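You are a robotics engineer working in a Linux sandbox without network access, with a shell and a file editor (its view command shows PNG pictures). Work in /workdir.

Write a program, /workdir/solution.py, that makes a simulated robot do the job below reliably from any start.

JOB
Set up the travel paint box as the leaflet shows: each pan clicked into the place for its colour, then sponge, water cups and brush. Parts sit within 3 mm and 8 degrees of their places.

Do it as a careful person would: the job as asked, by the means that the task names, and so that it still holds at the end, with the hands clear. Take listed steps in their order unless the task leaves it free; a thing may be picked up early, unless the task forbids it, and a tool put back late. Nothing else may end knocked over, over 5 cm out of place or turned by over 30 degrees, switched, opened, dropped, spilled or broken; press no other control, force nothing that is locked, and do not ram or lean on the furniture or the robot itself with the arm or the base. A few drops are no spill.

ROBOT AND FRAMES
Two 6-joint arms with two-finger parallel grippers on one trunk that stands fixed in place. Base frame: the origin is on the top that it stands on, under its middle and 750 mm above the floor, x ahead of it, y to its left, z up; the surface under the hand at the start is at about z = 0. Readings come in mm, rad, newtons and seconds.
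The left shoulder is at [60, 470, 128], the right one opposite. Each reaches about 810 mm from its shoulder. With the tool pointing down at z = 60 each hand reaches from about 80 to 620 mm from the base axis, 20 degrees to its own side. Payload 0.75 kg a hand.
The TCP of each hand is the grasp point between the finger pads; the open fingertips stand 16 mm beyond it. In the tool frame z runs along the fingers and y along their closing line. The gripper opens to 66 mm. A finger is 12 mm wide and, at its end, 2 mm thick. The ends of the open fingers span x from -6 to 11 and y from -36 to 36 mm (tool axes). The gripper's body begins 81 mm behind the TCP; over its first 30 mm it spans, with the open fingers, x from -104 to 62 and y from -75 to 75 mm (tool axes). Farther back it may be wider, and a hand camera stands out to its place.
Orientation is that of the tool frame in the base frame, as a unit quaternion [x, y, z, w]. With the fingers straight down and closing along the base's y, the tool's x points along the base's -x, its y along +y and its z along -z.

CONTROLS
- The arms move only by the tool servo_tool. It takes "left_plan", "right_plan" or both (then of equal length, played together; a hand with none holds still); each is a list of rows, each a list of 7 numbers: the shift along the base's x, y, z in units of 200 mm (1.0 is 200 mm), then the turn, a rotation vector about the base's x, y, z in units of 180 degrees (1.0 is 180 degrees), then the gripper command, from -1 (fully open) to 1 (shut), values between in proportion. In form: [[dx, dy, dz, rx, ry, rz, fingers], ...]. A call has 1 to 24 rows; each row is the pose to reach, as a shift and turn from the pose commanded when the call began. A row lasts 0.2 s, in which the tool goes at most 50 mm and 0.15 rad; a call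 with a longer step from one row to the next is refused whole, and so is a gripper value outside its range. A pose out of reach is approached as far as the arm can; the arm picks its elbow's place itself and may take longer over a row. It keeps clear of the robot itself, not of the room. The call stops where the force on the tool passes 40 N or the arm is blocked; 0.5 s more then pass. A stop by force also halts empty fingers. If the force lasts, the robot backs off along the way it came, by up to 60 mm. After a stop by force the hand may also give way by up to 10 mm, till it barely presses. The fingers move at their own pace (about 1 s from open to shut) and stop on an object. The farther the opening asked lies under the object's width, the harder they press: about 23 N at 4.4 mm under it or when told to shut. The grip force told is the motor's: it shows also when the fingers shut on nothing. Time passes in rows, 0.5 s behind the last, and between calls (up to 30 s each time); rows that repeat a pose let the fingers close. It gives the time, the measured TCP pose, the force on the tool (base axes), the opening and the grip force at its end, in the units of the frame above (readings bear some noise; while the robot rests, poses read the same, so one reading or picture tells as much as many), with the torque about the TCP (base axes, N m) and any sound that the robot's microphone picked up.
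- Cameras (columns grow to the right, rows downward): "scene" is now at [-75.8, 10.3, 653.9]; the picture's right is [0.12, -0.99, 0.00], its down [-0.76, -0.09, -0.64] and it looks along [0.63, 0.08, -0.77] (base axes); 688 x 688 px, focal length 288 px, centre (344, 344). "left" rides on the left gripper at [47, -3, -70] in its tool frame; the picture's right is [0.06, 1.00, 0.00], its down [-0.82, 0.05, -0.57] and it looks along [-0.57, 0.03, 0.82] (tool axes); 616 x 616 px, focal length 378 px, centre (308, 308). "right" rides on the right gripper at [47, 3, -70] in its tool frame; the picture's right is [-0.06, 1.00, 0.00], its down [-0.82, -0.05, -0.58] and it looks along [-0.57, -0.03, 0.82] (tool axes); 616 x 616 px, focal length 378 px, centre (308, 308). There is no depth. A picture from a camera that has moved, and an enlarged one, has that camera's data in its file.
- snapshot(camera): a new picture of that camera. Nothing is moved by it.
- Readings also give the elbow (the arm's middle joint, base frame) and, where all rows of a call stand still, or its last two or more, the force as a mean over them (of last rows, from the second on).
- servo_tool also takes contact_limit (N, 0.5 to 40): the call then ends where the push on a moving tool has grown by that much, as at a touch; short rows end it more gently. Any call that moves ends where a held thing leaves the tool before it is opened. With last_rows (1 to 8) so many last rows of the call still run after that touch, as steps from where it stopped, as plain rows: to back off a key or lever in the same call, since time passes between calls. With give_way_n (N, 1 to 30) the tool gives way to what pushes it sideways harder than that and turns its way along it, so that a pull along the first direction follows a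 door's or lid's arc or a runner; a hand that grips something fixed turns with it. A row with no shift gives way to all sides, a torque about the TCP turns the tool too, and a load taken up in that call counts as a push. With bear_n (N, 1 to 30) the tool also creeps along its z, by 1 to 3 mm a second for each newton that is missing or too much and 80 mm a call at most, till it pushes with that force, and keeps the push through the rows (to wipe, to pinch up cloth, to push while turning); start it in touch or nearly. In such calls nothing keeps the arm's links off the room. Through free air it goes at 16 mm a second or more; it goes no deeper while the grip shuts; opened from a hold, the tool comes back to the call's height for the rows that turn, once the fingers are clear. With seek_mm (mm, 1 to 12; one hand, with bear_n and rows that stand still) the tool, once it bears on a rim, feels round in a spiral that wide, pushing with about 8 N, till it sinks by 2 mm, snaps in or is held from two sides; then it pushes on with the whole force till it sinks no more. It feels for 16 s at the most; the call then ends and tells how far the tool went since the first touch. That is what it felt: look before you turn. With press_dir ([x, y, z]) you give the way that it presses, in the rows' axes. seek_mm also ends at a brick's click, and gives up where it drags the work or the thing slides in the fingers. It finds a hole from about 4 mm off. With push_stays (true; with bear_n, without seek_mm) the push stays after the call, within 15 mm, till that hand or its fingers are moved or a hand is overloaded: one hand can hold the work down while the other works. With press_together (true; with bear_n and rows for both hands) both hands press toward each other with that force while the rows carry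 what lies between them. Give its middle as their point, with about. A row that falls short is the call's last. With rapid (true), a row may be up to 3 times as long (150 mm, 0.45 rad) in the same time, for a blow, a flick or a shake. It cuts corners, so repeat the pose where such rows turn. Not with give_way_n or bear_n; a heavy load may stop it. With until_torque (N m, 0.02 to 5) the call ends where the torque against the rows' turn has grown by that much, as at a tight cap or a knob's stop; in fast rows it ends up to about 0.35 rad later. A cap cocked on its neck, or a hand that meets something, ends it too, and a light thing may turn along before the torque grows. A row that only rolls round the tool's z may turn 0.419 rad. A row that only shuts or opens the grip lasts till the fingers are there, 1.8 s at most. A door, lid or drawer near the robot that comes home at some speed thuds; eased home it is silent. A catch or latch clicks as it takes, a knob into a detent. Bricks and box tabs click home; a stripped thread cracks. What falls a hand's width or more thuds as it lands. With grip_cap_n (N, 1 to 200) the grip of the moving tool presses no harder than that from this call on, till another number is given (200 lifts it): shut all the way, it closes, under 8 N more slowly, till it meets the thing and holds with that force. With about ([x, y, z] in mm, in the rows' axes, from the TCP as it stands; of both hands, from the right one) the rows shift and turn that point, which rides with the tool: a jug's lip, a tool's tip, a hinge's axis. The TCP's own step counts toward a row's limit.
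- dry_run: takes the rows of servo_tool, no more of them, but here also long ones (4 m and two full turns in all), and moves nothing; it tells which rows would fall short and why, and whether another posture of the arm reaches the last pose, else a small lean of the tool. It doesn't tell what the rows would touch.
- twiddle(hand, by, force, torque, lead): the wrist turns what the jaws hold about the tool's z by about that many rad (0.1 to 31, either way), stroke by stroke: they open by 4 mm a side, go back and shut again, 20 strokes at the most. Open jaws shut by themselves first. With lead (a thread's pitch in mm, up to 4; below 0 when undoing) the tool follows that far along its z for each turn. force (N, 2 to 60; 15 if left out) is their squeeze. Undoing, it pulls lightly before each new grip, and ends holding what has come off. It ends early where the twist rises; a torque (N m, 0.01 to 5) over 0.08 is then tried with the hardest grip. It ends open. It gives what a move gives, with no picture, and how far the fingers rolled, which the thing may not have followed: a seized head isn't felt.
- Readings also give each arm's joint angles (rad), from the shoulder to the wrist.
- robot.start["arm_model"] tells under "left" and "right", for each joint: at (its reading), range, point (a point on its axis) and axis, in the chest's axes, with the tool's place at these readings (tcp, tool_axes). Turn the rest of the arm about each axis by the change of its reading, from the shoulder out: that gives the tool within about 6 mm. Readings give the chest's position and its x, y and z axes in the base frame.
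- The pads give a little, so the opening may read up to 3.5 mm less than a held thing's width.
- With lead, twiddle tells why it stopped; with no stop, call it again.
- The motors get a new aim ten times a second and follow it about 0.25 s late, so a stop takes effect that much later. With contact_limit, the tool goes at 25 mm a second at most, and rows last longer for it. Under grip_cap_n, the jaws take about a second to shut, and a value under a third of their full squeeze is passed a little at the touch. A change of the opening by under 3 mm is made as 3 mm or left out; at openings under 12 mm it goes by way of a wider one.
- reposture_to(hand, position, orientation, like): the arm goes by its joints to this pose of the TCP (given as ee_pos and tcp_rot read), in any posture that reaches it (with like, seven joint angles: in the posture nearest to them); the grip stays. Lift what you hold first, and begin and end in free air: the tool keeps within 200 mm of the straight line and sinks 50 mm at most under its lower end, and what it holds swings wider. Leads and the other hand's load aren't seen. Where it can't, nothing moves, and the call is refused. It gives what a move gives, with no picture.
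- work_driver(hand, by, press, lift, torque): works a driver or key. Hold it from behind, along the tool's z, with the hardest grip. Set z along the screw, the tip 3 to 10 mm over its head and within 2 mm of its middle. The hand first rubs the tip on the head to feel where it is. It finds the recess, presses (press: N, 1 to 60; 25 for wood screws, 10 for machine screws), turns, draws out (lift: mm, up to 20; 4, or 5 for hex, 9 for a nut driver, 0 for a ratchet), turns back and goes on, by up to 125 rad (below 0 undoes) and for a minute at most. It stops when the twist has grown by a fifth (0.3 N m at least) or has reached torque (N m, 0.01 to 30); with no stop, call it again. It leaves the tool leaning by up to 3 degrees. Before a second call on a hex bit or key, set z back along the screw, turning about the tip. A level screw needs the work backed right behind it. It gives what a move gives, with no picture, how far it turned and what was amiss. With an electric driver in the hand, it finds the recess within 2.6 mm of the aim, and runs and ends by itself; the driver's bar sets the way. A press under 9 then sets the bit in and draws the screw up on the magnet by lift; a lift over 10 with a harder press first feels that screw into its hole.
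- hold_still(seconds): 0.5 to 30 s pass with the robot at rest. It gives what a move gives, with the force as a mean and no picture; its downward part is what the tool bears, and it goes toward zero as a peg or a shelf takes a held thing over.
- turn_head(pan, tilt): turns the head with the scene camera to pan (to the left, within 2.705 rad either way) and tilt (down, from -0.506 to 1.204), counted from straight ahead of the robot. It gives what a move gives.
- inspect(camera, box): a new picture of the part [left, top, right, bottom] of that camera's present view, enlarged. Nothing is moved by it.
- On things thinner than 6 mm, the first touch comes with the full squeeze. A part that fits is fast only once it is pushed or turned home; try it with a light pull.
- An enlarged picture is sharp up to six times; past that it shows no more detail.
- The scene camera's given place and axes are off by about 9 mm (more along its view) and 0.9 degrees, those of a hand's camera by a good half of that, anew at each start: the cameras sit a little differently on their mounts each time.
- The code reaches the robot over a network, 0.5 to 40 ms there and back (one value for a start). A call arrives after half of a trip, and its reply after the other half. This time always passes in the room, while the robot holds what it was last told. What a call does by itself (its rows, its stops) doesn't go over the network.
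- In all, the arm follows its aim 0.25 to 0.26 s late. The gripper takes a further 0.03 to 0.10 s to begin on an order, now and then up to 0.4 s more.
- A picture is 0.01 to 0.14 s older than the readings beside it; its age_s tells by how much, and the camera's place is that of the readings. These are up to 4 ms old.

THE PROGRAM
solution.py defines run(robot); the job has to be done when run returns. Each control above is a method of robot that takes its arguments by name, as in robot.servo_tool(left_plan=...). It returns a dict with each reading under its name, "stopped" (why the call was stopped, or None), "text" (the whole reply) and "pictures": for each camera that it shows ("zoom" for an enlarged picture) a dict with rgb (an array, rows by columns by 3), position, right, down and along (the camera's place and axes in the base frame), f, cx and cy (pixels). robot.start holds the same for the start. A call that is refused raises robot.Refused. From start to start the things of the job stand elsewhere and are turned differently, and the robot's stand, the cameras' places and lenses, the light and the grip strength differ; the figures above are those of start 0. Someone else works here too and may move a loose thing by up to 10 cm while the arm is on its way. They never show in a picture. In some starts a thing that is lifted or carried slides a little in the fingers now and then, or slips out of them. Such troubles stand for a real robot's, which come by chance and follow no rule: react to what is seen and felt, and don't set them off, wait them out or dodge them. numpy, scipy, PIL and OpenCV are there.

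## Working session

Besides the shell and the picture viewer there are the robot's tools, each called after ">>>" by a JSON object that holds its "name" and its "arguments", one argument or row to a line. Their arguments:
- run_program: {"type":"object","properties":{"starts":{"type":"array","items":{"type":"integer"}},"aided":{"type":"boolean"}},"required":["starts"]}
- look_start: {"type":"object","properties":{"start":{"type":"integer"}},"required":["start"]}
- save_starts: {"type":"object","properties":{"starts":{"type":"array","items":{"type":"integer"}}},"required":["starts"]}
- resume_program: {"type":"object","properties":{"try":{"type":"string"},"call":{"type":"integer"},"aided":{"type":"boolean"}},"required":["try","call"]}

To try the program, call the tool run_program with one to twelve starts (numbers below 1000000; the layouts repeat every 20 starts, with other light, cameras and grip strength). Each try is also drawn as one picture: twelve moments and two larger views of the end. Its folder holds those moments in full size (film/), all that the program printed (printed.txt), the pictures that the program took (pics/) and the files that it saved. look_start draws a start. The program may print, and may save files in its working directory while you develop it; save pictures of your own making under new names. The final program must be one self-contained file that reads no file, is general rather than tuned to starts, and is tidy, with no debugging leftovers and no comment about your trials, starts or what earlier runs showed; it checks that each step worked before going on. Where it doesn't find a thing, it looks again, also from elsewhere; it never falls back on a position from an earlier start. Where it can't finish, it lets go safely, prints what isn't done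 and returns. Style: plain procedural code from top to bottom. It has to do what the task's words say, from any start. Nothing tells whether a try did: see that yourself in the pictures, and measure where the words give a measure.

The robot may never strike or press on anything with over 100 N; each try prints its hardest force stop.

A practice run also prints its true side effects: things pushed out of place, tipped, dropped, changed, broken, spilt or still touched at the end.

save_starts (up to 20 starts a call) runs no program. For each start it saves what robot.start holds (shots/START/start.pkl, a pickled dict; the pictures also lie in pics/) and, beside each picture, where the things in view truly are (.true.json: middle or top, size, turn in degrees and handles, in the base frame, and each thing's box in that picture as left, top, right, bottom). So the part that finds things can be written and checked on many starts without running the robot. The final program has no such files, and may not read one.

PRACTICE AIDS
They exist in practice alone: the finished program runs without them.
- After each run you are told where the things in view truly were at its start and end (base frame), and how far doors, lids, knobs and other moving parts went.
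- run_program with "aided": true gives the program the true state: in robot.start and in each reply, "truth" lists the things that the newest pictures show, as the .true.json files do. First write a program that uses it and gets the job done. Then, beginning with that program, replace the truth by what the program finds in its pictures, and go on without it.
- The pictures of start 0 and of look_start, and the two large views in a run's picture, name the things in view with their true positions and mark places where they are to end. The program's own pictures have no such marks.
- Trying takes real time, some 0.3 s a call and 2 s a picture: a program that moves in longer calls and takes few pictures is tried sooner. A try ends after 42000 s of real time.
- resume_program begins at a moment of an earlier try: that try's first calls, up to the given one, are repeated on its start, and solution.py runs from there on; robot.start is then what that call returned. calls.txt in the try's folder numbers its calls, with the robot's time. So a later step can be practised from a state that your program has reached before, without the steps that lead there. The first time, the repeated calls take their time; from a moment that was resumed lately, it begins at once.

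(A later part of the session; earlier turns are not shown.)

```bash
cd /workdir && cat src/p7*.py src/p8*.py
```

```text
# ---------------------------------------------------------------- finding the parts

FREE = (10, 10, 10, 0.4, 0.4, 0.4)
RESTING = (10, 10, 1.0, 0.015, 0.015, 0.4)


def merit(fit):
    return (fit[1] - 0.4) * fit[2]


def fit_kind(view, kind, T, reaches, spread):
    """The best fit from T on; a pan is also tried as the white one and the other way up."""
    models = KINDS[kind]["models"]
    fit = fit_model(view, models[0], T, reaches, spread=spread)
    if kind != "pan":
        return fit
    return max([fit] + [fit_model(view, model, start @ pose(R), reaches[-3:], spread=spread)
                        for model, R, start in ((models[1], None, T), (models[0], DOWN, fit[0]), (models[1], DOWN, T))],
               key=merit)


def levelled(kind, T):
    """T turned by the least angle that lets such a thing lie flat."""
    up = T[2, :3]
    ways = np.array([EZ, unit(up * (1, 1, 0))]) if kind in ("cup", "brush") else np.eye(3)
    way = ways[np.argmax(np.abs(ways @ up))]
    way = T[:3, :3] @ way * np.sign(way @ up)
    return pose(turn(unit(np.cross(way, EZ)) * np.arccos(min(way[2], 1))) @ T[:3, :3], T[:3, 3])


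def come_to_rest(solids, view, kind, T):
    """T moved along the line of sight to where the thing touches what lies under it."""
    way = T[:3, 3] - view["T"][:3, 3]
    doubt = 0.025 * np.linalg.norm(way)
    steps = np.arange(-40, 40, 0.7)
    X = apply(T, KINDS[kind]["skin"]) + steps[:, None, None] * unit(way)
    solids = solids_near(solids, X[len(X) // 2], 42)
    gap, lower = least_clearance(solids, X), least_clearance(solids, X - 2 * EZ)
    misfit = np.minimum(gap, 0) ** 2 + np.maximum(lower + 2, 0) ** 2 + (steps / doubt) ** 2
    return shifted(T, unit(way) * steps[np.argmin(misfit)])


def seek_kind(view, solids, kind, centre, radius, guesses=()):
    """The best pose of such a thing within radius of centre, as seen, and how well it fits.

    Lying flat is likelier than leaning, the more so where there is nothing to lean on."""
    model, turns, grain = KINDS[kind]["models"][0], KINDS[kind]["turns"], KINDS[kind]["grain"]
    reaches = grain * np.array([2, 1.2, 0.7, 0.4])
    flat = turns[np.abs(turns[:, 2]).max(1) > 0.995]
    leaning = [fit_model(view, model, T, reaches[:3], spread=FREE)
               for T in propose(view, model, turns, centre, radius, grain, 8) + list(guesses)]
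    leaning = [fit_kind(view, kind, fit[0], reaches[1:], FREE) for fit in sorted(leaning, key=merit)[-3:]]
    fits = []
    for T in propose(view, model, flat, centre, radius, grain, 4) + [fit[0] for fit in leaning] + list(guesses):
        T = come_to_rest(solids, view, kind, levelled(kind, T))
        fits.append(fit_kind(view, kind, T, reaches, RESTING))
    for T, share, length in leaning:
        X = apply(come_to_rest(solids, view, kind, T), KINDS[kind]["skin"])
        propped = least_clearance(solids, X[X[:, 2] > X[:, 2].min() + 4]) < 3
        fits.append((T, share, length * (0.85 if propped else 0.5)))
    return max(fits, key=merit)


def white_of(cell, views):
    """The colour in which these views show the bare inside of the box's lid."""
    X = apply(cell["box"], [(x, y, -2) for x in range(80, 180, 12) for y in range(-105, -64, 8)])
    return np.median(np.vstack([sample(view["rgb"], project(view, X))[in_sight(view, X)] for view in views]), 0)


def colour_of(view, kind, T):
    """The colour of a thing, less the shade on its steep faces; NaN where a pan shows only its bare bottom."""
    patches = KINDS[kind]["patches"]
    X, normals = apply(T, patches[:, :3]), patches[:, 3:] @ T[:3, :3].T
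    to_eye = (unit(view["T"][:3, 3] - X) * normals).sum(1)
    if to_eye.max() < 0.3:
        return np.full(3, np.nan)
    shown = np.clip(to_eye - 0.2, 1e-6, 1) * (1.1 + normals[:, 2]) ** 2 * (in_sight(view, X) + 1e-6)
    rgb = sample(view["rgb"], project(view, X)) / (0.62 + 0.38 * np.clip(normals[:, 2:], 0, 1))
    order = np.argsort(rgb, 0)
    middle = np.argmax(np.cumsum(shown[order], 0) > shown.sum() / 2, 0)
    return np.take_along_axis(rgb, order, 0)[middle, range(3)] / view["white"]


def colour_misfit(rgb, name):
    """How far colours are from that of the named part; some shade or glare counts little."""
    shade, glare = (a.ravel() for a in np.meshgrid(np.arange(-0.6, 0.31, 0.1), (0, 0.1, 0.2, 0.3)))
    looks = np.log(np.outer(np.exp(shade), COLOURS[name]) + glare[:, None] + 0.06)
    misfits = np.linalg.norm(np.log(rgb[..., None, :] + 0.06) - looks, axis=-1) + 0.4 * np.abs(shade) + glare
    return np.nan_to_num(misfits.min(-1), nan=0.3)


def has_colour(view, thing, T):
    """Whether what lies at T has about the thing's colour, and not rather that of another pan."""
    rgb = colour_of(view, thing["kind"], T)
    rivals = [name for row in ROWS for name in row] if thing["kind"] == "pan" else [thing["name"]]
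    return colour_misfit(rgb, thing["name"]) < min(0.8, 0.2 + min(colour_misfit(rgb, name) for name in rivals))


def busy_spots(view):
    """Where the view has edges in more than one direction: the places, and how much so, busiest first."""
    shrink = min(1.0, 1.15 * view["T"][2, 3] / view["f"])
    small = cv2.resize(view["rgb"], None, fx=shrink, fy=shrink, interpolation=cv2.INTER_AREA)
    small = cv2.GaussianBlur(np.log(small + 20), (0, 0), 0.8)
    gx, gy = cv2.Sobel(small, cv2.CV_32F, 1, 0), cv2.Sobel(small, cv2.CV_32F, 0, 1)
    power = (gx ** 2 + gy ** 2).sum(2)
    xx, xy, yy = (cv2.GaussianBlur((a * b).sum(2) / (power + 0.4), (0, 0), 7)
                  for a, b in ((gx, gx), (gx, gy), (gy, gy)))
    busy = (xx + yy) / 2 - np.hypot((xx - yy) / 2, xy)
    rows, columns = np.nonzero((busy == cv2.dilate(busy, np.ones((15, 15)))) & (busy > 0.07))
    order = np.argsort(-busy[rows, columns])
    return on_level(view, (np.c_[columns, rows][order] + 0.5) / shrink - 0.5, 20.0), busy[rows, columns][order]


def over_box(cell, X):
    local = apply(inverse(cell["box"]), X)
    return (np.abs(local[..., 0] - 62) < 136) & (np.abs(local[..., 1]) < 132)


def open_spots(cell, view):
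    """The busy spots of a view at which a part could lie, and how busy they are."""
    spots, busy = busy_spots(view)
    is_open = (least_clearance(ROBOT, spots[:, None]) > 8) & in_sight(view, spots + 12 * EZ)
    is_open &= (spots[:, 0] > 20) & (spots[:, 0] < 660) & (np.abs(spots[:, 1] - cell["box"][1, 3]) < 470)
    is_open &= ~over_box(cell, spots) | ("bare" in cell)
    return spots[is_open], busy[is_open]


def sight_things(cell, view, wanted, spots):
    """All at these spots that isn't known and looks like one of the wanted things, the best fit first."""
    solids = supports(cell) + [hull_of(thing) for thing in cell["things"] if thing["done"]]
    known = [hull_of(thing, 5) for thing in cell["things"] if thing["T"] is not None]
    looks = {(thing["kind"], thing["name"]) for thing in wanted}
    looks |= {("pan", "white") for thing in wanted if thing["kind"] == "pan"}
    sightings, around = [], np.array([(x, y, 0) for x in range(-14, 15, 4) for y in range(-14, 15, 4)])
    for spot in spots:
        if any(hides(planes, view["T"][:3, 3], spot[None] - 15 * EZ)[0] for planes in known):
            continue
        nearby = sample(view["rgb"], project(view, spot + around)) / view["white"]
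        for kind in sorted({kind for kind, name in looks if np.sort(colour_misfit(nearby, name))[2] < 0.22}):
            T, share, length = seek_kind(view, solids, kind, spot, np.abs(KINDS[kind]["hull"]).max() + 5)
            T = come_to_rest(solids, view, kind, T)
            colour = colour_of(view, kind, T)
            misfit = min(colour_misfit(colour, thing["name"]) for thing in wanted if thing["kind"] == kind)
            is_box = over_box(cell, T[:3, 3]) and not (
                "bare" in cell and np.abs(colour - colour_of(cell["bare"], kind, T)).max() > 0.12)
            score = merit((T, share, length))
            if share > 0.55 and score > 35 and misfit < 0.7 and not is_box:
                sightings.append({"kind": kind, "T": squared(kind, T), "colour": colour, "merit": score})
                if score > 60:
                    known.append(hull_of(sightings[-1], 3))
    kept = []
    for sighting in sorted(sightings, key=lambda sighting: -sighting["merit"]):
        core = apply(sighting["T"], 0.5 * KINDS[sighting["kind"]]["skin"])
        if all(clearance(planes, core).min() > 0 for planes in other_solids(cell) + [hull_of(other) for other in kept]):
            kept.append(sighting)
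    return kept


def doubt_of(thing, sighting):
    """How unlikely it is that the sighting is this thing; the more so where it has been sought in vain."""
    if sighting["kind"] != thing["kind"]:
        return 9.0
    in_vain = sum(np.linalg.norm(spot - sighting["T"][:3, 3]) < 25 for spot in thing["missed_at"])
    return colour_misfit(sighting["colour"], thing["name"]) + 6 / (sighting["merit"] - 20) + 0.12 * in_vain ** 2


def identify(cell, view, spots):
    """Gives a pose to each thing that lacks one and that the view shows at one of the spots."""
    wanted = [thing for thing in cell["things"] if thing["T"] is None]
    sightings = sight_things(cell, view, wanted, spots)
    doubts = [[doubt_of(thing, sighting) for sighting in sightings] + [0.6] * len(wanted) for thing in wanted]
    for i, j in zip(*linear_sum_assignment(np.reshape(doubts, (len(wanted), len(sightings) + len(wanted))))):
        if j < len(sightings):
            wanted[i]["T"] = sightings[j]["T"]


def notice_others(cell, view, thing, centre):
    """Renews the poses of other parts that have come to lie near centre since they were last seen."""
    others, spots = loose_things(cell, thing), open_spots(cell, view)[0]
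    is_close = np.linalg.norm((spots - centre)[:, :2], axis=1) < np.abs(KINDS[thing["kind"]]["hull"]).max() + 45
    for sighting in sight_things(cell, view, others, spots[is_close & ~over_box(cell, spots)]):
        was_far = np.array([other["T"] is not None and not is_near(other["T"], sighting["T"], 120) for other in others])
        if sighting["merit"] > 60:
            others[np.argmin([doubt_of(other, sighting) for other in others] + 0.4 * was_far)]["T"] = sighting["T"]


# ---------------------------------------------------------------- planning grasps and ways

STEP_COST = 6.0
LOOK_HEIGHT = 35.0


def grasp_family(closing, width, points, depth=0.0, angles=range(0, 360, 10)):
    """Grasps that close along an axis of a thing, from all round it: tool pose, width, opening and cost.

    The fingertips lie by depth beyond one of the points; the first point is the best."""
    start = EY if closing[2] else EZ
    rows = []
    for angle in np.radians(angles):
        z = turn(angle * closing) @ start
        R = np.c_[np.cross(closing, z), closing, z]
        for point in np.array(points, float):
            cost = (np.linalg.norm(point - points[0]) / np.abs(np.subtract(points, points[0])).max()) ** 2
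            T = pose(R, point + depth * z - R @ TIP)
            rows += [(T, width, width + 13, cost), (T, width, width + 7, cost + 0.8)]
    return rows


GRASPS = {kind: dict(zip(("T", "width", "opening", "cost"), map(np.array, zip(*rows)))) for kind, rows in {
    "pan": grasp_family(EY, 30, [(x, 0, z) for z in (0.5, 3, -2.5) for x in (0, 3, -3, 5.8, -5.8)])
    + grasp_family(EX, 19, [(0, y, z) for z in (0.5, 3, -2.5) for y in (0, 8, -8)])
    + [row for way in (EZ, -EZ) for row in grasp_family(way, 12, [(0, 0, 0), (5, 0, 0), (-5, 0, 0)])],
    "sponge": grasp_family(EX, 16, [(0, y, 0) for y in (0, 13, -13, 26, -26)], -1.5)
    + grasp_family(EZ, 20, [(0, y, 0) for y in (0, 13, -13, 26, -26)], -0.5),
    "cup": grasp_family(EX, 34, [(0, 0, 5), (0, 0, -1)], 3),
    "brush": grasp_family(EX, 8.5, [(0, 0, z) for z in (-32, -22, -42, 12)], 2.5, range(55, 126, 5)),
}.items()}

# The ways in which a thing may be laid down between two grasps.
RESTS = {"pan": [np.eye(3), turn(np.pi / 2 * EY)], "sponge": [np.eye(3), turn(np.pi / 2 * EX)],
         "cup": [np.eye(3), turn(np.pi / 2 * EX)], "brush": [turn(np.pi / 2 * EX)]}


def room_for(solids, tools, gaps):
    """How clear of the solids the hand is in each of these poses, beyond what its far parts need."""
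    local = HAND[:, :3] + np.multiply.outer(np.broadcast_to(gaps, len(tools)) / 2, HAND[:, 3:] * EY)
    X = local @ tools[:, :3, :3].transpose(0, 2, 1) + tools[:, None, :3, 3]
    needed = np.interp(HAND[:, 2], (-240, -60, 0, 16), (15, 5, 1, 0))
    room = np.full(len(tools), np.inf)
    for part in (HAND[:, 2] > -10, (HAND[:, 2] <= -10) & (HAND[:, 2] > -55), HAND[:, 2] <= -55):
        points = np.ascontiguousarray(X[:, part])
        span = corners(points.min((0, 1)) - 35, points.max((0, 1)) + 35)
        for planes in solids:
            if (span @ planes[:, :3].T + planes[:, 3]).min(0).max() < 0:
                room = np.minimum(room, (clearance(planes, points) - needed[part]).min(1))
    return room


def fold(q):
    """How far the arm is folded up; from about 3.1 on, the hand comes too near to the arm's own base."""
    return q[..., 2] + 0.5 * q[..., 4]


def is_allowed(cell, hand, tool):
    """Whether the robot lets the tool go to this pose; a dry run tells where the arm is tightly folded."""
    goal = angles_for(cell, hand, shifted(tool, -2 * EZ))
    if goal is None or fold(goal) < 2.8:
        return goal is not None
    rows = rows_for(cell[hand], [forward(hand, q)[0] for q in straight(hand, read_angles(cell, hand), goal, 150)])
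    return f" {len(rows)} (" not in send(cell, "dry_run", **{hand + "_plan": rows})["text"]


def strain(cell, hand, tools):
    """What these tool poses cost the arm; infinite where it can't take them."""
    q = backward(hand, tools) - cell[hand]["errors"][:6]
    cost = (np.maximum(1.3 - q[:, 2], 0) / 0.35) ** 2 + (np.maximum(0.8 - q[:, 4], 0) / 0.3) ** 2
    cost += (np.maximum(fold(q) - 2.95, 0) / 0.08) ** 2 + (q[:, 3] / 1.5) ** 2 + (q[:, 5] / 5) ** 2
    return np.where(((q > LOWEST + 0.1) & (q < HIGHEST - 0.1)).all(1), cost, np.inf)


def tool_costs(cell, tools, openings, solids, lean):
    """For each hand, what it costs to take these tool poses. A tool that leans by lean costs one."""
    tilt, roll = np.arccos(np.clip(-tools[:, 2, 2], -1, 1)), tools[:, 2, 1]
    raised = shifted(tools, 45 * EZ)
    costs = np.array([np.maximum(strain(cell, hand, tools), strain(cell, hand, raised)) for hand in SIDE])
    costs += np.where((tilt < 2.4 * lean) & (np.abs(roll) < 0.6), (tilt / lean) ** 2 + (roll / 0.3) ** 2, np.inf)
    fit = costs.min(0) < np.inf
    if fit.any():
        room = room_for(solids, tools[fit], np.broadcast_to(openings, len(tools))[fit])
        costs[:, fit] += np.where(room < -0.5, np.inf, (np.maximum(3 - room, 0) / 1.3) ** 2)
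    return costs


def grasp_costs(cell, kind, T, solids, lean=0.5):
    """The cost for each hand, each pose that looks the same as T, and each grasp; and those poses."""
    grasps = GRASPS[kind]
    equals = T @ np.array([pose(R) for R in KINDS[kind]["same"]])
    tools = equals[:, None] @ grasps["T"]
    e, g = np.nonzero((tools[..., 2, 2] < -0.3) & (np.abs(tools[..., 2, 1]) < 0.6))
    costs = np.full((2,) + tools.shape[:2], np.inf)
    costs[:, e, g] = tool_costs(cell, tools[e, g], grasps["opening"][g], solids, lean)
    return costs, equals


def free_spots(cell, thing):
    """Poses in which the thing can lie well apart from all else, on the table or on the board."""
    shape, poses = KINDS[thing["kind"]], []
    solids = obstacles(cell, thing)[2:]
    spots = [(-165, y) for y in range(-280, 281, 80)] + [(x, y) for x in (-40, 50) for y in (-250, -185, 185, 250)]
    for spot in apply(cell["box"], np.c_[spots, np.zeros(len(spots))]):
        for rest in RESTS[thing["kind"]]:
            alike = len([R for R in shape["same"] if np.allclose(rest @ R @ rest.T @ EZ, EZ)])
            for yaw in spins(8)[:max(1, 8 // alike)]:
                T = pose(yaw @ rest, (*spot[:2], ground(cell, spot) - (shape["hull"] @ rest[2]).min()))
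                X = apply(T, shape["skin"])
                if least_clearance(solids, X) > 18 and np.ptp(ground(cell, X + 12 * unit(X - T[:3, 3]))) == 0:
                    poses.append(T)
    return poses


def plan_ways(cell, thing, aside):
    """For each hand and grasp: where to take the thing next, and the cost from there to its place.

    The cheapest way may lead over free spots, to change hands or to turn the thing upright.
    With aside, any free spot will do."""
    kind, solids, gripping = thing["kind"], obstacles(cell, thing), GRASPS[thing["kind"]]["cost"]
    goals = [grasp_costs(cell, kind, place_of(cell, thing), solids, lean=0.25)]
    direct = grasp_costs(cell, kind, thing["T"], solids)[0].min(1) + goals[0][0].min(1) + gripping
    if aside or direct.min() > STEP_COST + 2:
        goals += [grasp_costs(cell, kind, T, solids) for T in free_spots(cell, thing)]
    tables = np.array([costs.min(1) for costs, _ in goals])
    poses = np.array([equals[costs.argmin(1)] for costs, equals in goals])
    values = np.r_[np.inf if aside else 0.0, np.full(len(goals) - 1, 0.0 if aside else np.inf)]
    for _ in range(3):
        onward = (tables + values[:, None, None]).min(0) + gripping
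        values[1:] = np.minimum(values[1:], (tables[1:] + onward).min((1, 2)) + STEP_COST)
    totals = tables + values[:, None, None] + gripping
    best = totals.argmin(0)
    return {"cost": totals.min(0), "goal": np.take_along_axis(poses, best[None, ..., None, None], 0)[0],
            "final": best == 0}


def choose_move(cell, thing, ways, near=None):
    """The best hand and grasp with which to begin one of these ways, or None.

    Grasps like those that have failed cost more, and so do those that are turned far from the pose near."""
    grasps = GRASPS[thing["kind"]]
    costs, equals = grasp_costs(cell, thing["kind"], thing["T"], obstacles(cell, thing))
    tools = equals[:, None] @ grasps["T"]

    def turned_from(T):
        return np.linalg.norm((tools - T)[..., :3, :3], axis=(2, 3))

    costs += ways["cost"][:, None] + sum(2.5 * (turned_from(T) < 0.3) for T in thing["failed"])
    if near is not None:
        costs += np.minimum(turned_from(near), 1.5)
    for _ in range(40):
        i, e, g = np.unravel_index(np.argmin(costs), costs.shape)
        if costs[i, e, g] == np.inf:
            break
        if is_allowed(cell, list(SIDE)[i], tools[e, g]):
            return {"hand": list(SIDE)[i], "tool": tools[e, g], "held": inverse(grasps["T"][g]),
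                    "width": grasps["width"][g], "opening": grasps["opening"][g],
                    "goal": ways["goal"][i, g], "final": ways["final"][i, g]}
        costs[i][turned_from(tools[e, g]) < 0.05] = np.inf
    return None


def above(tool, height):
    """The tool pose raised by height, square to its fingers' closing line so that they touch nothing."""
    return shifted(tool, height * unit(EZ - tool[2, 1] * tool[:3, 1]))


def raised_angles(cell, hand, T, height):
    """Angles for T raised to at least this height, drawn in towards the shoulder as far as that needs."""
    inward = unit(np.array([60, 470 * SIDE[hand], 0]) - T[:3, 3] * (1, 1, 0))
    tries = (angles_for(cell, hand, shifted(T, max(height - T[2, 3], 0) * EZ + d * inward)) for d in range(0, 99, 12))
    return next((q for q in tries if q is not None), None)


def travel(cell, hand, goal, thing=None, held=None):
    """Takes the tool, and the thing that it may hold, to the pose goal on a way that is clear."""
    solids = obstacles(cell, thing)
    gap, ways = max(gap_of(cell, hand), 33 * (1 - cell[hand]["grip"])), []
    start, end = read_angles(cell, hand), angles_for(cell, hand, goal)
    for height in (0, 85, 120, 170, 230):
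        up, down = (raised_angles(cell, hand, T, height) for T in (true_pose(cell, hand), goal))
        if up is None or down is None or end is None:
            continue
        hub = angles_for(cell, hand, pose(DOWN, (280, 150 * SIDE[hand], max(height, 140))))
        for stations in ([up, down], [up, np.r_[hub[:5], (up[5] + down[5]) / 2], down]):
            across = [q for a, b in zip(stations, stations[1:]) for q in straight(hand, a, b, 40)]
            tools = np.array([forward(hand, q + cell[hand]["errors"][:6])[0] for q in [up] + across])
            room = room_for(solids, tools, gap).min()
            if thing is not None:
                skin = apply(held, KINDS[thing["kind"]]["skin"])
                room = min(room, least_clearance(solids, np.vstack([apply(T, skin) for T in tools])))
            path = straight(hand, start, up, 22) + [up] + across + [down] + straight(hand, down, end, 22)
            ways.append((min(room, 20) - 0.05 * len(path), path))
    return bool(ways) and follow(cell, hand, max(ways, key=lambda way: way[0])[1])
```

```bash
cd /workdir && cat src/p9*.py; cat t_col2.py
```

```text
# ---------------------------------------------------------------- looking round

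def parking_pose(hand):
    return pose(DOWN, (300, 540 * SIDE[hand], 280))


def park(cell, hands):
    for hand in hands:
        if not is_near(true_pose(cell, hand), parking_pose(hand), 50, 0.3):
            travel(cell, hand, parking_pose(hand))


def take_turn(cell, hand, gap):
    """Sends the other hand out of the way; this one opens to gap as it moves next."""
    park(cell, [other for other in SIDE if other != hand])
    cell[hand]["grip"] = 1 - gap / 33


def scene_view(cell, area):
    """One sharp picture from the head that shows the points area, put together from enlarged ones."""
    head = cell["head"]
    u, side = project(head, area), int(0.42 * head["f"])
    size = np.array(head["rgb"].shape[1::-1])
    counts = np.minimum(np.ceil(np.ptp(u, axis=0) / side), size // side).astype(int)
    left, top = np.clip((u.min(0) + u.max(0) - counts * side) / 2, 0, size - counts * side).astype(int)
    tiles = [[take_picture(cell, "scene", (x, y, x + side, y + side)) for x in left + side * np.arange(counts[0])]
             for y in top + side * np.arange(counts[1])]
    rgb = np.vstack([np.hstack([tile["rgb"] for tile in row]) for row in tiles])
    return dict(make_view(dict(tiles[0][0], rgb=rgb), head["T"]), white=head.get("white"))


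def seek_box(cell):
    """Looks over the table for the box. Gives the view and the box's pose in it, or None."""
    for pan, tilt in ((0, 1.0), (0.3, 0.9), (-0.3, 0.9)):
        send(cell, "turn_head", pan=pan, tilt=tilt)
        whole = take_picture(cell, "scene")
        cell["head"] = make_view(whole, camera_pose(whole))
        view = scene_view(cell, corners((60, -600, 0), (620, 600, 0)))
        for yaw in (0, 0.25, -0.25):
            for place in ((x, y, RIB_LEVEL) for x in (300, 450) for y in (0, 170, -170)):
                box = find_box(view, pose(turn(yaw * EZ), place), 110, 0.1)
                if box is not None:
                    return view, box
    return None


def set_box(cell, T):
    cell["box"] = pose(turn(turn_vector(T[:3, :3])[2] * EZ), (*T[:2, 3], RIB_LEVEL))
    for thing in cell["things"]:
        if thing["done"]:
            thing["T"] = place_of(cell, thing)


def filled_box(cell, view):
    """The edges of the box and of the parts in it, as far as those parts let the view show them."""
    model, solids, eye = BOX_MODEL, [KIT[2] + (0, 0, 0, 0.8)], apply(inverse(cell["box"]), view["T"][:3, 3])
    inside = [thing for thing in cell["things"] if thing["done"]]
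    for thing in inside:
        solids.append(moved_solid(thing["place"], KINDS[thing["kind"]]["solid"]))
        model = model[clearance(solids[-1], model[:, :3]) > 3]
    model = np.vstack([model] + [moved_model(thing["place"], thing["model"]) for thing in inside])
    for planes in solids:
        model = model[~hides(planes + (0, 0, 0, 1.2), eye, model[:, :3])]
    return model


def see_box(cell, view):
    """The box's pose in a view, or None. As the box may slide, this renews its place."""
    model = filled_box(cell, view)
    view = behind(view, [hull_of(thing, 1.5) for thing in lying_about(cell)])
    for reaches in ((4, 3, 2, 1, 1), (10, 8, 6, 4, 2, 1, 1)):
        box, share, length = fit_model(view, model, cell["box"], reaches, spread=(4, 4, 1.5, 0.008, 0.008, 0.015))
        if share > 0.48 and length > 300:
            set_box(cell, box)
            return box
    return None


def see_placed(cell, view, box, thing):
    """The thing's pose where the view, in which the box has the pose box, shows it at about its place; else None.

    A part may stand a little high; the brush may lie far off lengthwise, while its rests set its height."""
    kind, place = thing["kind"], box @ thing["place"]
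    view = behind(view, other_solids(cell, thing, -1.2) + [moved_solid(box, KIT[2])])
    rise, shifts = (0.15, range(-12, 13, 4)) if kind == "brush" else (1.5, (0, 0.8, 1.6))
    spread = (3, 3, rise) + (1.5 / np.abs(KINDS[kind]["hull"]).max(),) * 3
    fits = [fit_model(view, thing["model"], shifted(place, d * place[:3, 2]), (3, 2, 1, 0.6), spread=spread)
            for d in shifts]
    T, share, _ = max(fits, key=lambda fit: merit(fit) - np.linalg.norm(difference(fit[0], place)))
    return aligned(kind, T, place) if share > 0.45 and has_colour(view, thing, T) else None


def is_seated(cell, view, box, thing):
    T = see_placed(cell, view, box, thing)
    return T is not None and is_near(T, box @ thing["place"], 2.5, 0.1)


def survey(cell, view):
    """Finds the parts in a view from above. Gives the spots at which there is much to see."""
    view = behind(view, supports(cell)[1:3] + ROBOT)
    spots, busy = open_spots(cell, view)
    identify(cell, view, spots)
    return spots[busy > 0.12]


def note_clutter(cell, spots):
    """Keeps what else stands beside the board, so that the hands stay clear of it."""
    spots = spots[~on_board(cell, spots, -35) & (least_clearance(other_solids(cell) + ROBOT, spots[:, None]) > 22)]
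    groups = [spots[np.linalg.norm(spots - spot, axis=1) < 70] * (1, 1, 0) for spot in spots]
    cell["clutter"] = [solid(np.vstack(group[:, None] + prism(6, 0, 30, 6))) for group in groups]


def search_with_hands(cell, wanted):
    """Looks down from one place after another until the wanted things are found."""
    for y in (0, 170, 340, -170, -340):
        for x in (0, -150, 130):
            if all(thing["T"] is not None for thing in wanted):
                return
            target = apply(cell["box"], (x, y, 0))
            options = [(hand, viewing_pose(cell, hand, target, 260, R @ DOWN)) for hand in SIDE for R in spins(8)]
            hand, tool = min(options, key=lambda option: strain(cell, option[0], option[1][None])[0]
                             + max(30 - room_for(fixed_solids(cell), option[1][None], 66)[0], 0))
            take_turn(cell, hand, 66)
            if travel(cell, hand, tool):
                survey(cell, hand_view(cell, hand))


def search(cell, thing):
    """Finds the box and all loose parts anew from the head, and this thing also from elsewhere if need be."""
    park(cell, SIDE)
    for other in loose_things(cell):
        other.update(T=None, seated=False)
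    view = scene_view(cell, apply(cell["box"], corners((-240, -470, -18), (330, 470, 0))))
    if see_box(cell, view) is None:
        box = find_box(view, cell["box"], 110, 0.15, filled_box(cell, view))
        set_box(cell, cell["box"] if box is None else box)
    note_clutter(cell, survey(cell, view))
    if thing["T"] is None and len(thing["missed_at"]) < 3 and is_seated(cell, view, cell["box"], thing):
        thing["T"] = place_of(cell, thing)
    search_with_hands(cell, [thing])


def look_at(cell, hand, thing):
    """Renews the thing's pose from close by. It becomes None where the thing isn't seen there."""
    kind, view, centre = thing["kind"], hand_view(cell, hand), thing["T"][:3, 3]
    box = see_box(cell, view) if over_box(cell, centre) else None
    T = None if box is None else see_placed(cell, view, box, thing)
    thing["seated"] = T is not None and is_near(T, box @ thing["place"], 1.7 if kind == "brush" else 2.3, 0.1)
    if thing["seated"] or T is not None and kind == "brush":
        thing["T"] = box @ thing["place"] if thing["seated"] else T
        return True
    partly = behind(view, other_solids(cell, thing, -1.2))
    T, share, _ = seek_kind(partly, supports(cell) + other_solids(cell, thing), kind, centre, 14, [thing["T"]])
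    if share < 0.5 or not has_colour(partly, thing, T):
        thing.update(T=None, missed_at=thing["missed_at"] + [centre])
        return False
    thing.update(T=squared(kind, T), missed_at=[])
    notice_others(cell, view, thing, centre)
    return True


def see_held(cell, view, thing, move):
    """The pose in the tool's frame of the held thing, which may have slid from the one meant; or None."""
    model, grain, meant, gap = thing["model"], KINDS[thing["kind"]]["grain"], move["meant"], gap_of(cell, move["hand"])
    if thing["kind"] == "sponge":
        squash = np.abs(meant[1, :3]) * (1 - (gap + 0.5) / move["width"])
        model = np.c_[model[:, :3] * (1 - squash), model[:, 3:]]
    view = dict(view, T=mount(cell, move["hand"]), solids=finger_solids(gap))
    turns = np.array([turn(a * EY) @ meant[:3, :3] for a in np.arange(-0.6, 0.61, 0.04)])
    fits = [fit_model(view, model, T, grain * np.array([2, 1.2, 0.7, 0.4, 0.3]), meant, (3, 0.4, 3, 0.02, 0.3, 0.02))
            for T in propose(view, model, turns, meant[:3, 3], 14, grain, 4) + [meant]]
    T, share, _ = max(fits, key=merit)
    return aligned(thing["kind"], T, meant) if share > 0.45 else None


# ---------------------------------------------------------------- handling the parts

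# For each kind: the grip's force, and how high it stands when caught on the rim of its place.
SQUEEZE = {"pan": 18, "sponge": 8, "cup": 9, "brush": 12}
CAUGHT = {"pan": 3.0, "sponge": 5.9, "cup": 4.2, "brush": 3.0}


def is_home(thing):
    return thing["seated"] and thing["clicked"]


def holds(cell, move):
    return max(move["width"] - 7, 4) < gap_of(cell, move["hand"]) < move["width"] + 3.5


def let_go(cell, hand, opening):
    """Opens the fingers and draws back. Fingers that are hemmed in first ease off and rise a little."""
    set_gap(cell, hand, opening)
    if gap_of(cell, hand) < opening - 3:
        set_gap(cell, hand, gap_of(cell, hand))
        move_to(cell, hand, [above(true_pose(cell, hand), 5)], 3)
        set_gap(cell, hand, opening)
    move_to(cell, hand, [above(true_pose(cell, hand), LOOK_HEIGHT)], 8)


def grip(cell, thing, move):
    """Shuts the fingers on the thing. Where that sits fast, the hand gives way until both touch it."""
    hand, before = move["hand"], true_pose(cell, move["hand"])
    move["held"] = shifted(move["held"], apply(inverse(before), move["tool"][:3, 3]) * (1, 0, 1))
    set_gap(cell, hand, 0, grip_cap_n=SQUEEZE[thing["kind"]])
    excess = gap_of(cell, hand) - move["width"]
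    if 1 < excess < 8:
        now = true_pose(cell, hand)
        move_to(cell, hand, [shifted(now, np.sign((now - before)[:3, 3] @ now[:3, 1]) * excess / 2 * now[:3, 1])], 2)
    return holds(cell, move)


def pick_up(cell, thing, ways, move):
    """Goes to the thing, looks at it and lifts it. Gives the move so begun, or None."""
    for _ in range(3):
        hand, tool = move["hand"], move["tool"]
        take_turn(cell, hand, move["opening"])
        if not (travel(cell, hand, above(tool, LOOK_HEIGHT)) and look_at(cell, hand, thing)) or is_home(thing):
            break
        move = choose_move(cell, thing, ways, near=tool)
        if move is None:
            break
        if move["hand"] == hand and is_near(move["tool"], tool, 15, 0.4):
            tool = move["tool"]
            set_gap(cell, hand, move["opening"])
            if (move_to(cell, hand, [above(tool, 20), tool], 7) and is_near(true_pose(cell, hand), tool, 4, 0.1)
                    and grip(cell, thing, move) and move_to(cell, hand, [above(tool, 25)], 8) and holds(cell, move)):
                return move
            let_go(cell, hand, move["opening"])
            break
    thing["failed"].append(tool)
    return None


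def take_aim(cell, thing, move):
    """Looks how the thing sits in the fingers and where its goal is.

    Gives the tool pose that joins them, or None where there is no room for it."""
    hand = move["hand"]
    view = hand_view(cell, hand)
    held = see_held(cell, view, thing, move)
    if held is not None and (thing["kind"] != "brush" or not is_near(held, move["held"], 4.2, 0.05)):
        move["held"] = held
    thing["T"] = true_pose(cell, hand) @ move["held"]
    if move["final"]:
        box = see_box(cell, view)
        move["goal"] = (cell["box"] if box is None else box) @ move["place"]
    else:
        notice_others(cell, behind(view, [hull_of(thing)]), thing, move["goal"][:3, 3])
    tool, body = move["goal"] @ inverse(move["held"]), apply(move["goal"], KINDS[thing["kind"]]["skin"])
    is_free = all(clearance(hull_of(other), body).min() > 0 for other in lying_about(cell, thing))
    has_room = room_for(obstacles(cell, thing), tool[None], move["opening"])[0] > -2
    return tool if is_free and has_room and angles_for(cell, hand, tool) is not None else None


def stopping_height(cell, thing, tool, gap):
    """How far over the pose tool the hand stops: a little under it, unless the fingertips would meet a rib."""
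    heights = np.arange(-1.5, 3.1, 0.5)
    room = room_for(obstacles(cell, thing), np.array([above(tool, height) for height in heights]), gap)
    return heights[np.argmax(room >= min(1.0, room[-1]))]


def lower(cell, thing, move):
    """Carries the held thing over its goal and lowers it. Returns whether it has come down there.

    In the box it takes aim once more from just above, and again whenever the thing catches on a rib."""
    hand, caught = move["hand"], CAUGHT[thing["kind"]]
    if not travel(cell, hand, above(move["goal"] @ inverse(move["held"]), 30), thing, move["held"]):
        return False
    for tries_left in range(4 if move["final"] else 0, -1, -1):
        tool = take_aim(cell, thing, move) if holds(cell, move) else None
        if tool is None:
            return False
        if tries_left < 4:
            height = stopping_height(cell, thing, tool, gap_of(cell, hand))
            move_to(cell, hand, [above(tool, caught + 4), above(tool, height)], 3)
            miss = difference(true_pose(cell, hand) @ move["held"], move["goal"])[:3]
            is_centred = thing["kind"] != "brush" or abs(miss @ move["goal"][:3, 2]) < 1.1
            if miss[2] > max(caught, height + 1) + 2:
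                break
            if miss[2] < max(0.7 * caught, height + 1.6) and is_centred or not tries_left:
                return True
        move_to(cell, hand, [above(tool, caught + 7)], 6)
    move_to(cell, hand, [above(tool, 40)], 8)
    return False


def other_spot(cell, thing, move, tried):
    """The best free spot, away from those tried, on which to lay down the thing as it is held; or None."""
    spots = [T for T in free_spots(cell, thing) if not any(is_near(T, other, 40) for other in tried)]
    goals = np.reshape([T @ pose(R) for T in spots for R in KINDS[thing["kind"]]["same"]], (-1, 4, 4))
    costs = tool_costs(cell, goals @ inverse(move["held"]), move["opening"], obstacles(cell, thing), 0.5)
    costs = costs[list(SIDE).index(move["hand"])]
    return goals[np.argmin(costs)] if np.isfinite(costs).any() else None


def put_down(cell, thing, move):
    """Sets the held thing down at its goal, else on a free spot, else where it was taken from."""
    hand, tried = move["hand"], []
    move.update(meant=move["held"], place=inverse(cell["box"]) @ move["goal"], opening=move["width"] + 6)
    while not lower(cell, thing, move):
        if not holds(cell, move):
            thing["T"] = None
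            return
        tried.append(move["goal"])
        spot = other_spot(cell, thing, move, tried) if len(tried) < 3 else None
        if spot is None:
            travel(cell, hand, above(move["tool"], 30), thing, move["held"])
            move_to(cell, hand, [above(move["tool"], 7), move["tool"]], 3)
            break
        move.update(goal=spot, final=False)
    thing["T"] = true_pose(cell, hand) @ move["held"]
    let_go(cell, hand, move["opening"])
    look_at(cell, hand, thing)


def move_once(cell, thing, aside=False):
    """Takes the thing one step on the way to its place. Returns False where there is no way."""
    ways = plan_ways(cell, thing, aside)
    move = choose_move(cell, thing, ways)
    if move is None:
        return False
    move = pick_up(cell, thing, ways, move)
    if move is not None:
        clicks = cell["clicks"]
        thing.update(failed=[], seated=False)
        put_down(cell, thing, move)
        thing["clicked"] = thing["kind"] != "pan" or cell["clicks"] > clicks
    return True


def make_room(cell, thing):
    """Moves aside the loose part that is nearest to the thing or to its place."""
    points = np.array([thing["T"][:3, 3], place_of(cell, thing)[:3, 3]])
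    gaps = [(clearance(hull_of(other), points).min(), other) for other in lying_about(cell, thing)]
    return any(move_once(cell, other, aside=True) for gap, other in sorted(gaps, key=lambda pair: pair[0]) if gap < 60)


def look_from_above(cell, thing, gap):
    """Takes a hand over the thing's place to look at it.

    If it is seated, gives the hand and the tool pose that puts the fingertips on its top; else None."""
    centre = place_of(cell, thing)[:3, 3]
    half_height = (KINDS[thing["kind"]]["hull"] @ thing["place"][2, :3]).max()
    top = pose(cell["box"][:3, :3] @ ACROSS, centre + half_height * EZ)
    tools = np.array([top @ pose(R @ DOWN) @ pose(p=-TIP) for R in spins(2)])
    costs = tool_costs(cell, shifted(tools, 10 * EZ), gap, fixed_solids(cell), 0.5)
    costs += [[0 if is_near(true_pose(cell, hand), tool, 80, 1.5) else 1.5 for tool in tools] for hand in SIDE]
    i, j = np.unravel_index(np.argmin(costs), costs.shape)
    hand = list(SIDE)[i]
    take_turn(cell, hand, gap)
    if travel(cell, hand, above(tools[j], 20)) and look_at(cell, hand, thing) and thing["seated"]:
        return hand, shifted(tools[j], thing["T"][:3, 3] - centre)
    return None


def click_in(cell, thing):
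    """Presses on the seated pan with both fingertips, harder each time. Returns whether it was heard to snap in."""
    clicks, found = cell["clicks"], look_from_above(cell, thing, 13)
    if found is None:
        return False
    hand, tool = found
    if move_to(cell, hand, [above(tool, 8), tool], 4):
        touch = read_angles(cell, hand)
        for force in (14, 22, 28, 33):
            if cell["clicks"] > clicks or not push_down(cell, hand, touch, force):
                break
    move_to(cell, hand, [above(tool, 25)], 8)
    return cell["clicks"] > clicks


def settle(cell, thing):
    """Makes sure of a part that lies at its place: a pan is pressed home, all else is looked at."""
    if thing["clicked"]:
        look_from_above(cell, thing, 45)
    else:
        thing["clicked"] = click_in(cell, thing) or thing["seated"] and click_in(cell, thing)


# ---------------------------------------------------------------- the job

TIME_LIMIT = 6000


def install(cell, thing):
    """Works on one part until it sits in its place; a pan must also have clicked."""
    thing.update(seated=False, missed_at=[])
    for _ in range(10):
        if thing["T"] is None:
            search(cell, thing)
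        if thing["T"] is not None and not is_home(thing) and is_near(thing["T"], place_of(cell, thing), 8):
            settle(cell, thing)
        elif thing["T"] is None:
            return
        if is_home(thing) or cell["reply"]["time"] > TIME_LIMIT:
            break
        if thing["T"] is not None and not move_once(cell, thing) and not make_room(cell, thing):
            cell["clutter"] = []
    thing["done"] = is_home(thing)


def check_box(cell):
    """Presses in any pan that was heard to pop out, and marks the parts that the head doesn't see in place."""
    pans = [thing for thing in cell["things"] if thing["kind"] == "pan" and thing["done"]]
    for thing in pans[::-1]:
        if cell["clicks"] < len(pans):
            click_in(cell, thing)
            thing["done"] = thing["seated"]
    park(cell, SIDE)
    view = scene_view(cell, apply(cell["box"], corners((-70, -125, -5), (70, 125, 25))))
    box = see_box(cell, view)
    for thing in cell["things"]:
        thing["done"] = thing["done"] and is_seated(cell, view, cell["box"] if box is None else box, thing)


def get_ready(cell):
    """Finds the box, calibrates the arms and the head on it, and finds the parts."""
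    for hand in SIDE:
        move_to(cell, hand, [parking_pose(hand)], 40)
        reset_aim(cell, hand)
    found = seek_box(cell)
    if found is None:
        return False
    view, box = found
    set_box(cell, box)
    cell["box_guess"] = cell["box"]
    for hand in SIDE:
        take_turn(cell, hand, 66)
        if not (calibrate(cell, hand) or calibrate(cell, hand)):
            return False
    view["T"] = cell["head"]["T"] = cell["box"] @ inverse(box) @ view["T"]
    view["white"] = cell["head"]["white"] = white_of(cell, [view])
    note_clutter(cell, survey(cell, view))
    cell["bare"] = view
    search_with_hands(cell, cell["things"])
    return True


def run(robot):
    things = list_things()
    cell = {"robot": robot, "reply": robot.start, "things": things, "clicks": 0, "sightings": [], "clutter": []}
    for hand in SIDE:
        tool = read_pose(cell, hand)
        cell[hand] = {"aim": tool, "grip": -1.0, "ways": np.zeros(6), "trim": np.zeros((2, 6)), "errors": np.zeros(18),
                      "mount": inverse(tool) @ camera_pose(robot.start["pictures"][hand]), "white": None}
    if get_ready(cell):
        steps = [[thing for thing in things if thing["kind"] == kind] for kind in KINDS]
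        for step in steps + [things]:
            for _ in range(2):
                to_do = [thing for thing in step if not thing["done"]]
                for thing in to_do:
                    install(cell, thing)
                if to_do:
                    check_box(cell)
    park(cell, SIDE if "box" in cell else ())
    missing = [thing["name"] for thing in loose_things(cell)]
    print("Not done: " + ", ".join(missing) if missing else "The paint box is set up.")
from core import *
import pickle,collections
np.set_printoptions(linewidth=200,suppress=True,precision=2)
out=pickle.load(open('/tmp/col.pkl','rb')); names=[n for r in ROWS for n in r]
C=np.array([o[4] for o in out]); own=np.array([names.index(o[2]) for o in out])
def mis(rgb,name,ws,wg):
    shade, glare = (a.ravel() for a in np.meshgrid(np.arange(-0.6, 0.31, 0.1), (0, 0.1, 0.2, 0.3)))
    looks = np.log(np.outer(np.exp(shade), COLOURS[name]) + glare[:, None] + 0.06)
    return (np.linalg.norm(np.log(rgb[..., None, :] + 0.06) - looks, axis=-1) + ws * np.abs(shade) + wg*glare).min(-1)
for ws,wg in((.4,1),(.4,.6),(.3,.6),(.3,.4)):
    M=np.array([mis(C,n,ws,wg) for n in names]).T; ex=M-M.min(1,keepdims=True); e=ex[np.arange(len(C)),own]
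    print(ws,wg,'worst true',[(out[i][0],out[i][1],out[i][2],names[M[i].argmin()],round(float(e[i]),2)) for i in np.argsort(-e)[:7]])
    for th in(.15,.2,.25,.3):
        fa=(ex<th)&(M<.8); fa[np.arange(len(C)),own]=False
        print('    margin',th,'false accepts',fa.sum(),collections.Counter((names[own[i]],names[j]) for i,j in zip(*np.nonzero(fa))).most_common(6))
```

```bash
cd /workdir && export OMP_NUM_THREADS=1 OPENBLAS_NUM_THREADS=1; sed -i 's/for ws,wg in((.4,1),(.4,.6),(.3,.6),(.3,.4)):/for ws,wg in((.4,1),(.24,.6),(.2,.5),(.16,.4),(.4,.4),(.3,.4)):/; s/for th in(.15,.2,.25,.3)/for th in(.2,)/' t_col2.py; timeout 200 python t_col2.py; cat sub.py
```

```text
0.4 1 worst true [('t59', 73, 'black', 'grey', 0.3), ('t67', 41, 'red', 'pink', 0.29), ('t73', 98, 'green', 'grey', 0.29), ('t68', 42, 'red', 'brown', 0.24), ('100', 87, 'black', 'grey', 0.22), ('t61', 40, 'red', 'pink', 0.2), ('t71', 72, 'white', 'grey', 0.19)]
    margin 0.2 false accepts 234 [(('yellow', 'orange'), 50), (('white', 'grey'), 35), (('red', 'brown'), 16), (('grey', 'white'), 14), (('orange', 'brown'), 13), (('orange', 'red'), 10)]
0.24 0.6 worst true [('t67', 41, 'red', 'pink', 0.2), ('t73', 98, 'green', 'grey', 0.19), ('t59', 73, 'black', 'grey', 0.16), ('100', 87, 'black', 'grey', 0.12), ('t68', 42, 'red', 'brown', 0.1), ('t71', 72, 'white', 'grey', 0.09), ('t61', 40, 'red', 'pink', 0.09)]
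    margin 0.2 false accepts 284 [(('white', 'grey'), 53), (('grey', 'white'), 47), (('yellow', 'orange'), 43), (('grey', 'black'), 21), (('black', 'grey'), 13), (('red', 'brown'), 11)]
0.2 0.5 worst true [('t67', 41, 'red', 'pink', 0.17), ('t73', 98, 'green', 'grey', 0.15), ('t59', 73, 'black', 'grey', 0.13), ('100', 87, 'black', 'grey', 0.1), ('t71', 72, 'white', 'grey', 0.07), ('t68', 42, 'red', 'brown', 0.07), ('t61', 40, 'red', 'pink', 0.06)]
    margin 0.2 false accepts 328 [(('grey', 'white'), 70), (('white', 'grey'), 65), (('yellow', 'orange'), 39), (('grey', 'black'), 35), (('black', 'grey'), 14), (('orange', 'brown'), 9)]
0.16 0.4 worst true [('t67', 41, 'red', 'pink', 0.14), ('t73', 98, 'green', 'grey', 0.12), ('t59', 73, 'black', 'grey', 0.09), ('100', 87, 'black', 'grey', 0.07), ('t62', 79, 'black', 'grey', 0.06), ('t53', 70, 'black', 'grey', 0.05), ('t73', 70, 'black', 'grey', 0.05)]
    margin 0.2 false accepts 343 [(('white', 'grey'), 90), (('grey', 'white'), 73), (('grey', 'black'), 40), (('yellow', 'orange'), 35), (('black', 'grey'), 14), (('green', 'grey'), 9)]
0.4 0.4 worst true [('t71', 72, 'white', 'grey', 0.19), ('t60', 78, 'white', 'grey', 0.15), ('t68', 42, 'red', 'brown', 0.15), ('t73', 98, 'green', 'grey', 0.14), ('t67', 41, 'red', 'pink', 0.13), ('t68', 64, 'white', 'grey', 0.12), ('t59', 73, 'black', 'grey', 0.12)]
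    margin 0.2 false accepts 254 [(('white', 'grey'), 63), (('yellow', 'orange'), 41), (('grey', 'black'), 25), (('red', 'brown'), 11), (('orange', 'red'), 10), (('orange', 'brown'), 10)]
0.3 0.4 worst true [('t67', 41, 'red', 'pink', 0.14), ('t73', 98, 'green', 'grey', 0.13), ('t71', 72, 'white', 'grey', 0.13), ('t59', 73, 'black', 'grey', 0.11), ('t68', 42, 'red', 'brown', 0.09), ('t60', 78, 'white', 'grey', 0.09), ('t68', 64, 'white', 'grey', 0.07)]
    margin 0.2 false accepts 290 [(('white', 'grey'), 70), (('yellow', 'orange'), 38), (('grey', 'black'), 35), (('grey', 'white'), 35), (('orange', 'red'), 9), (('orange', 'brown'), 9)]
def sub(fn,a,b):
    fn=[f for f in __import__('glob').glob('/workdir/src/'+fn+'*')][0] if len(fn)==2 else fn
    s=open(fn).read(); assert s.count(a)==1,(fn,a,s.count(a)); open(fn,'w').write(s.replace(a,b))
def subdef(fn,name,new):
    import re
    fn=[f for f in __import__('glob').glob('/workdir/src/'+fn+'*')][0] if len(fn)==2 else fn
    s=open(fn).read(); m=re.search(r'^def '+name+r'\(.*?(?=^\S|\Z)',s,re.S|re.M); assert m,(fn,name)
    old=m.group(0); tail=old[len(old.rstrip('\n')):]
    open(fn,'w').write(s.replace(old,new.strip('\n')+tail if new.strip() else ''))
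```

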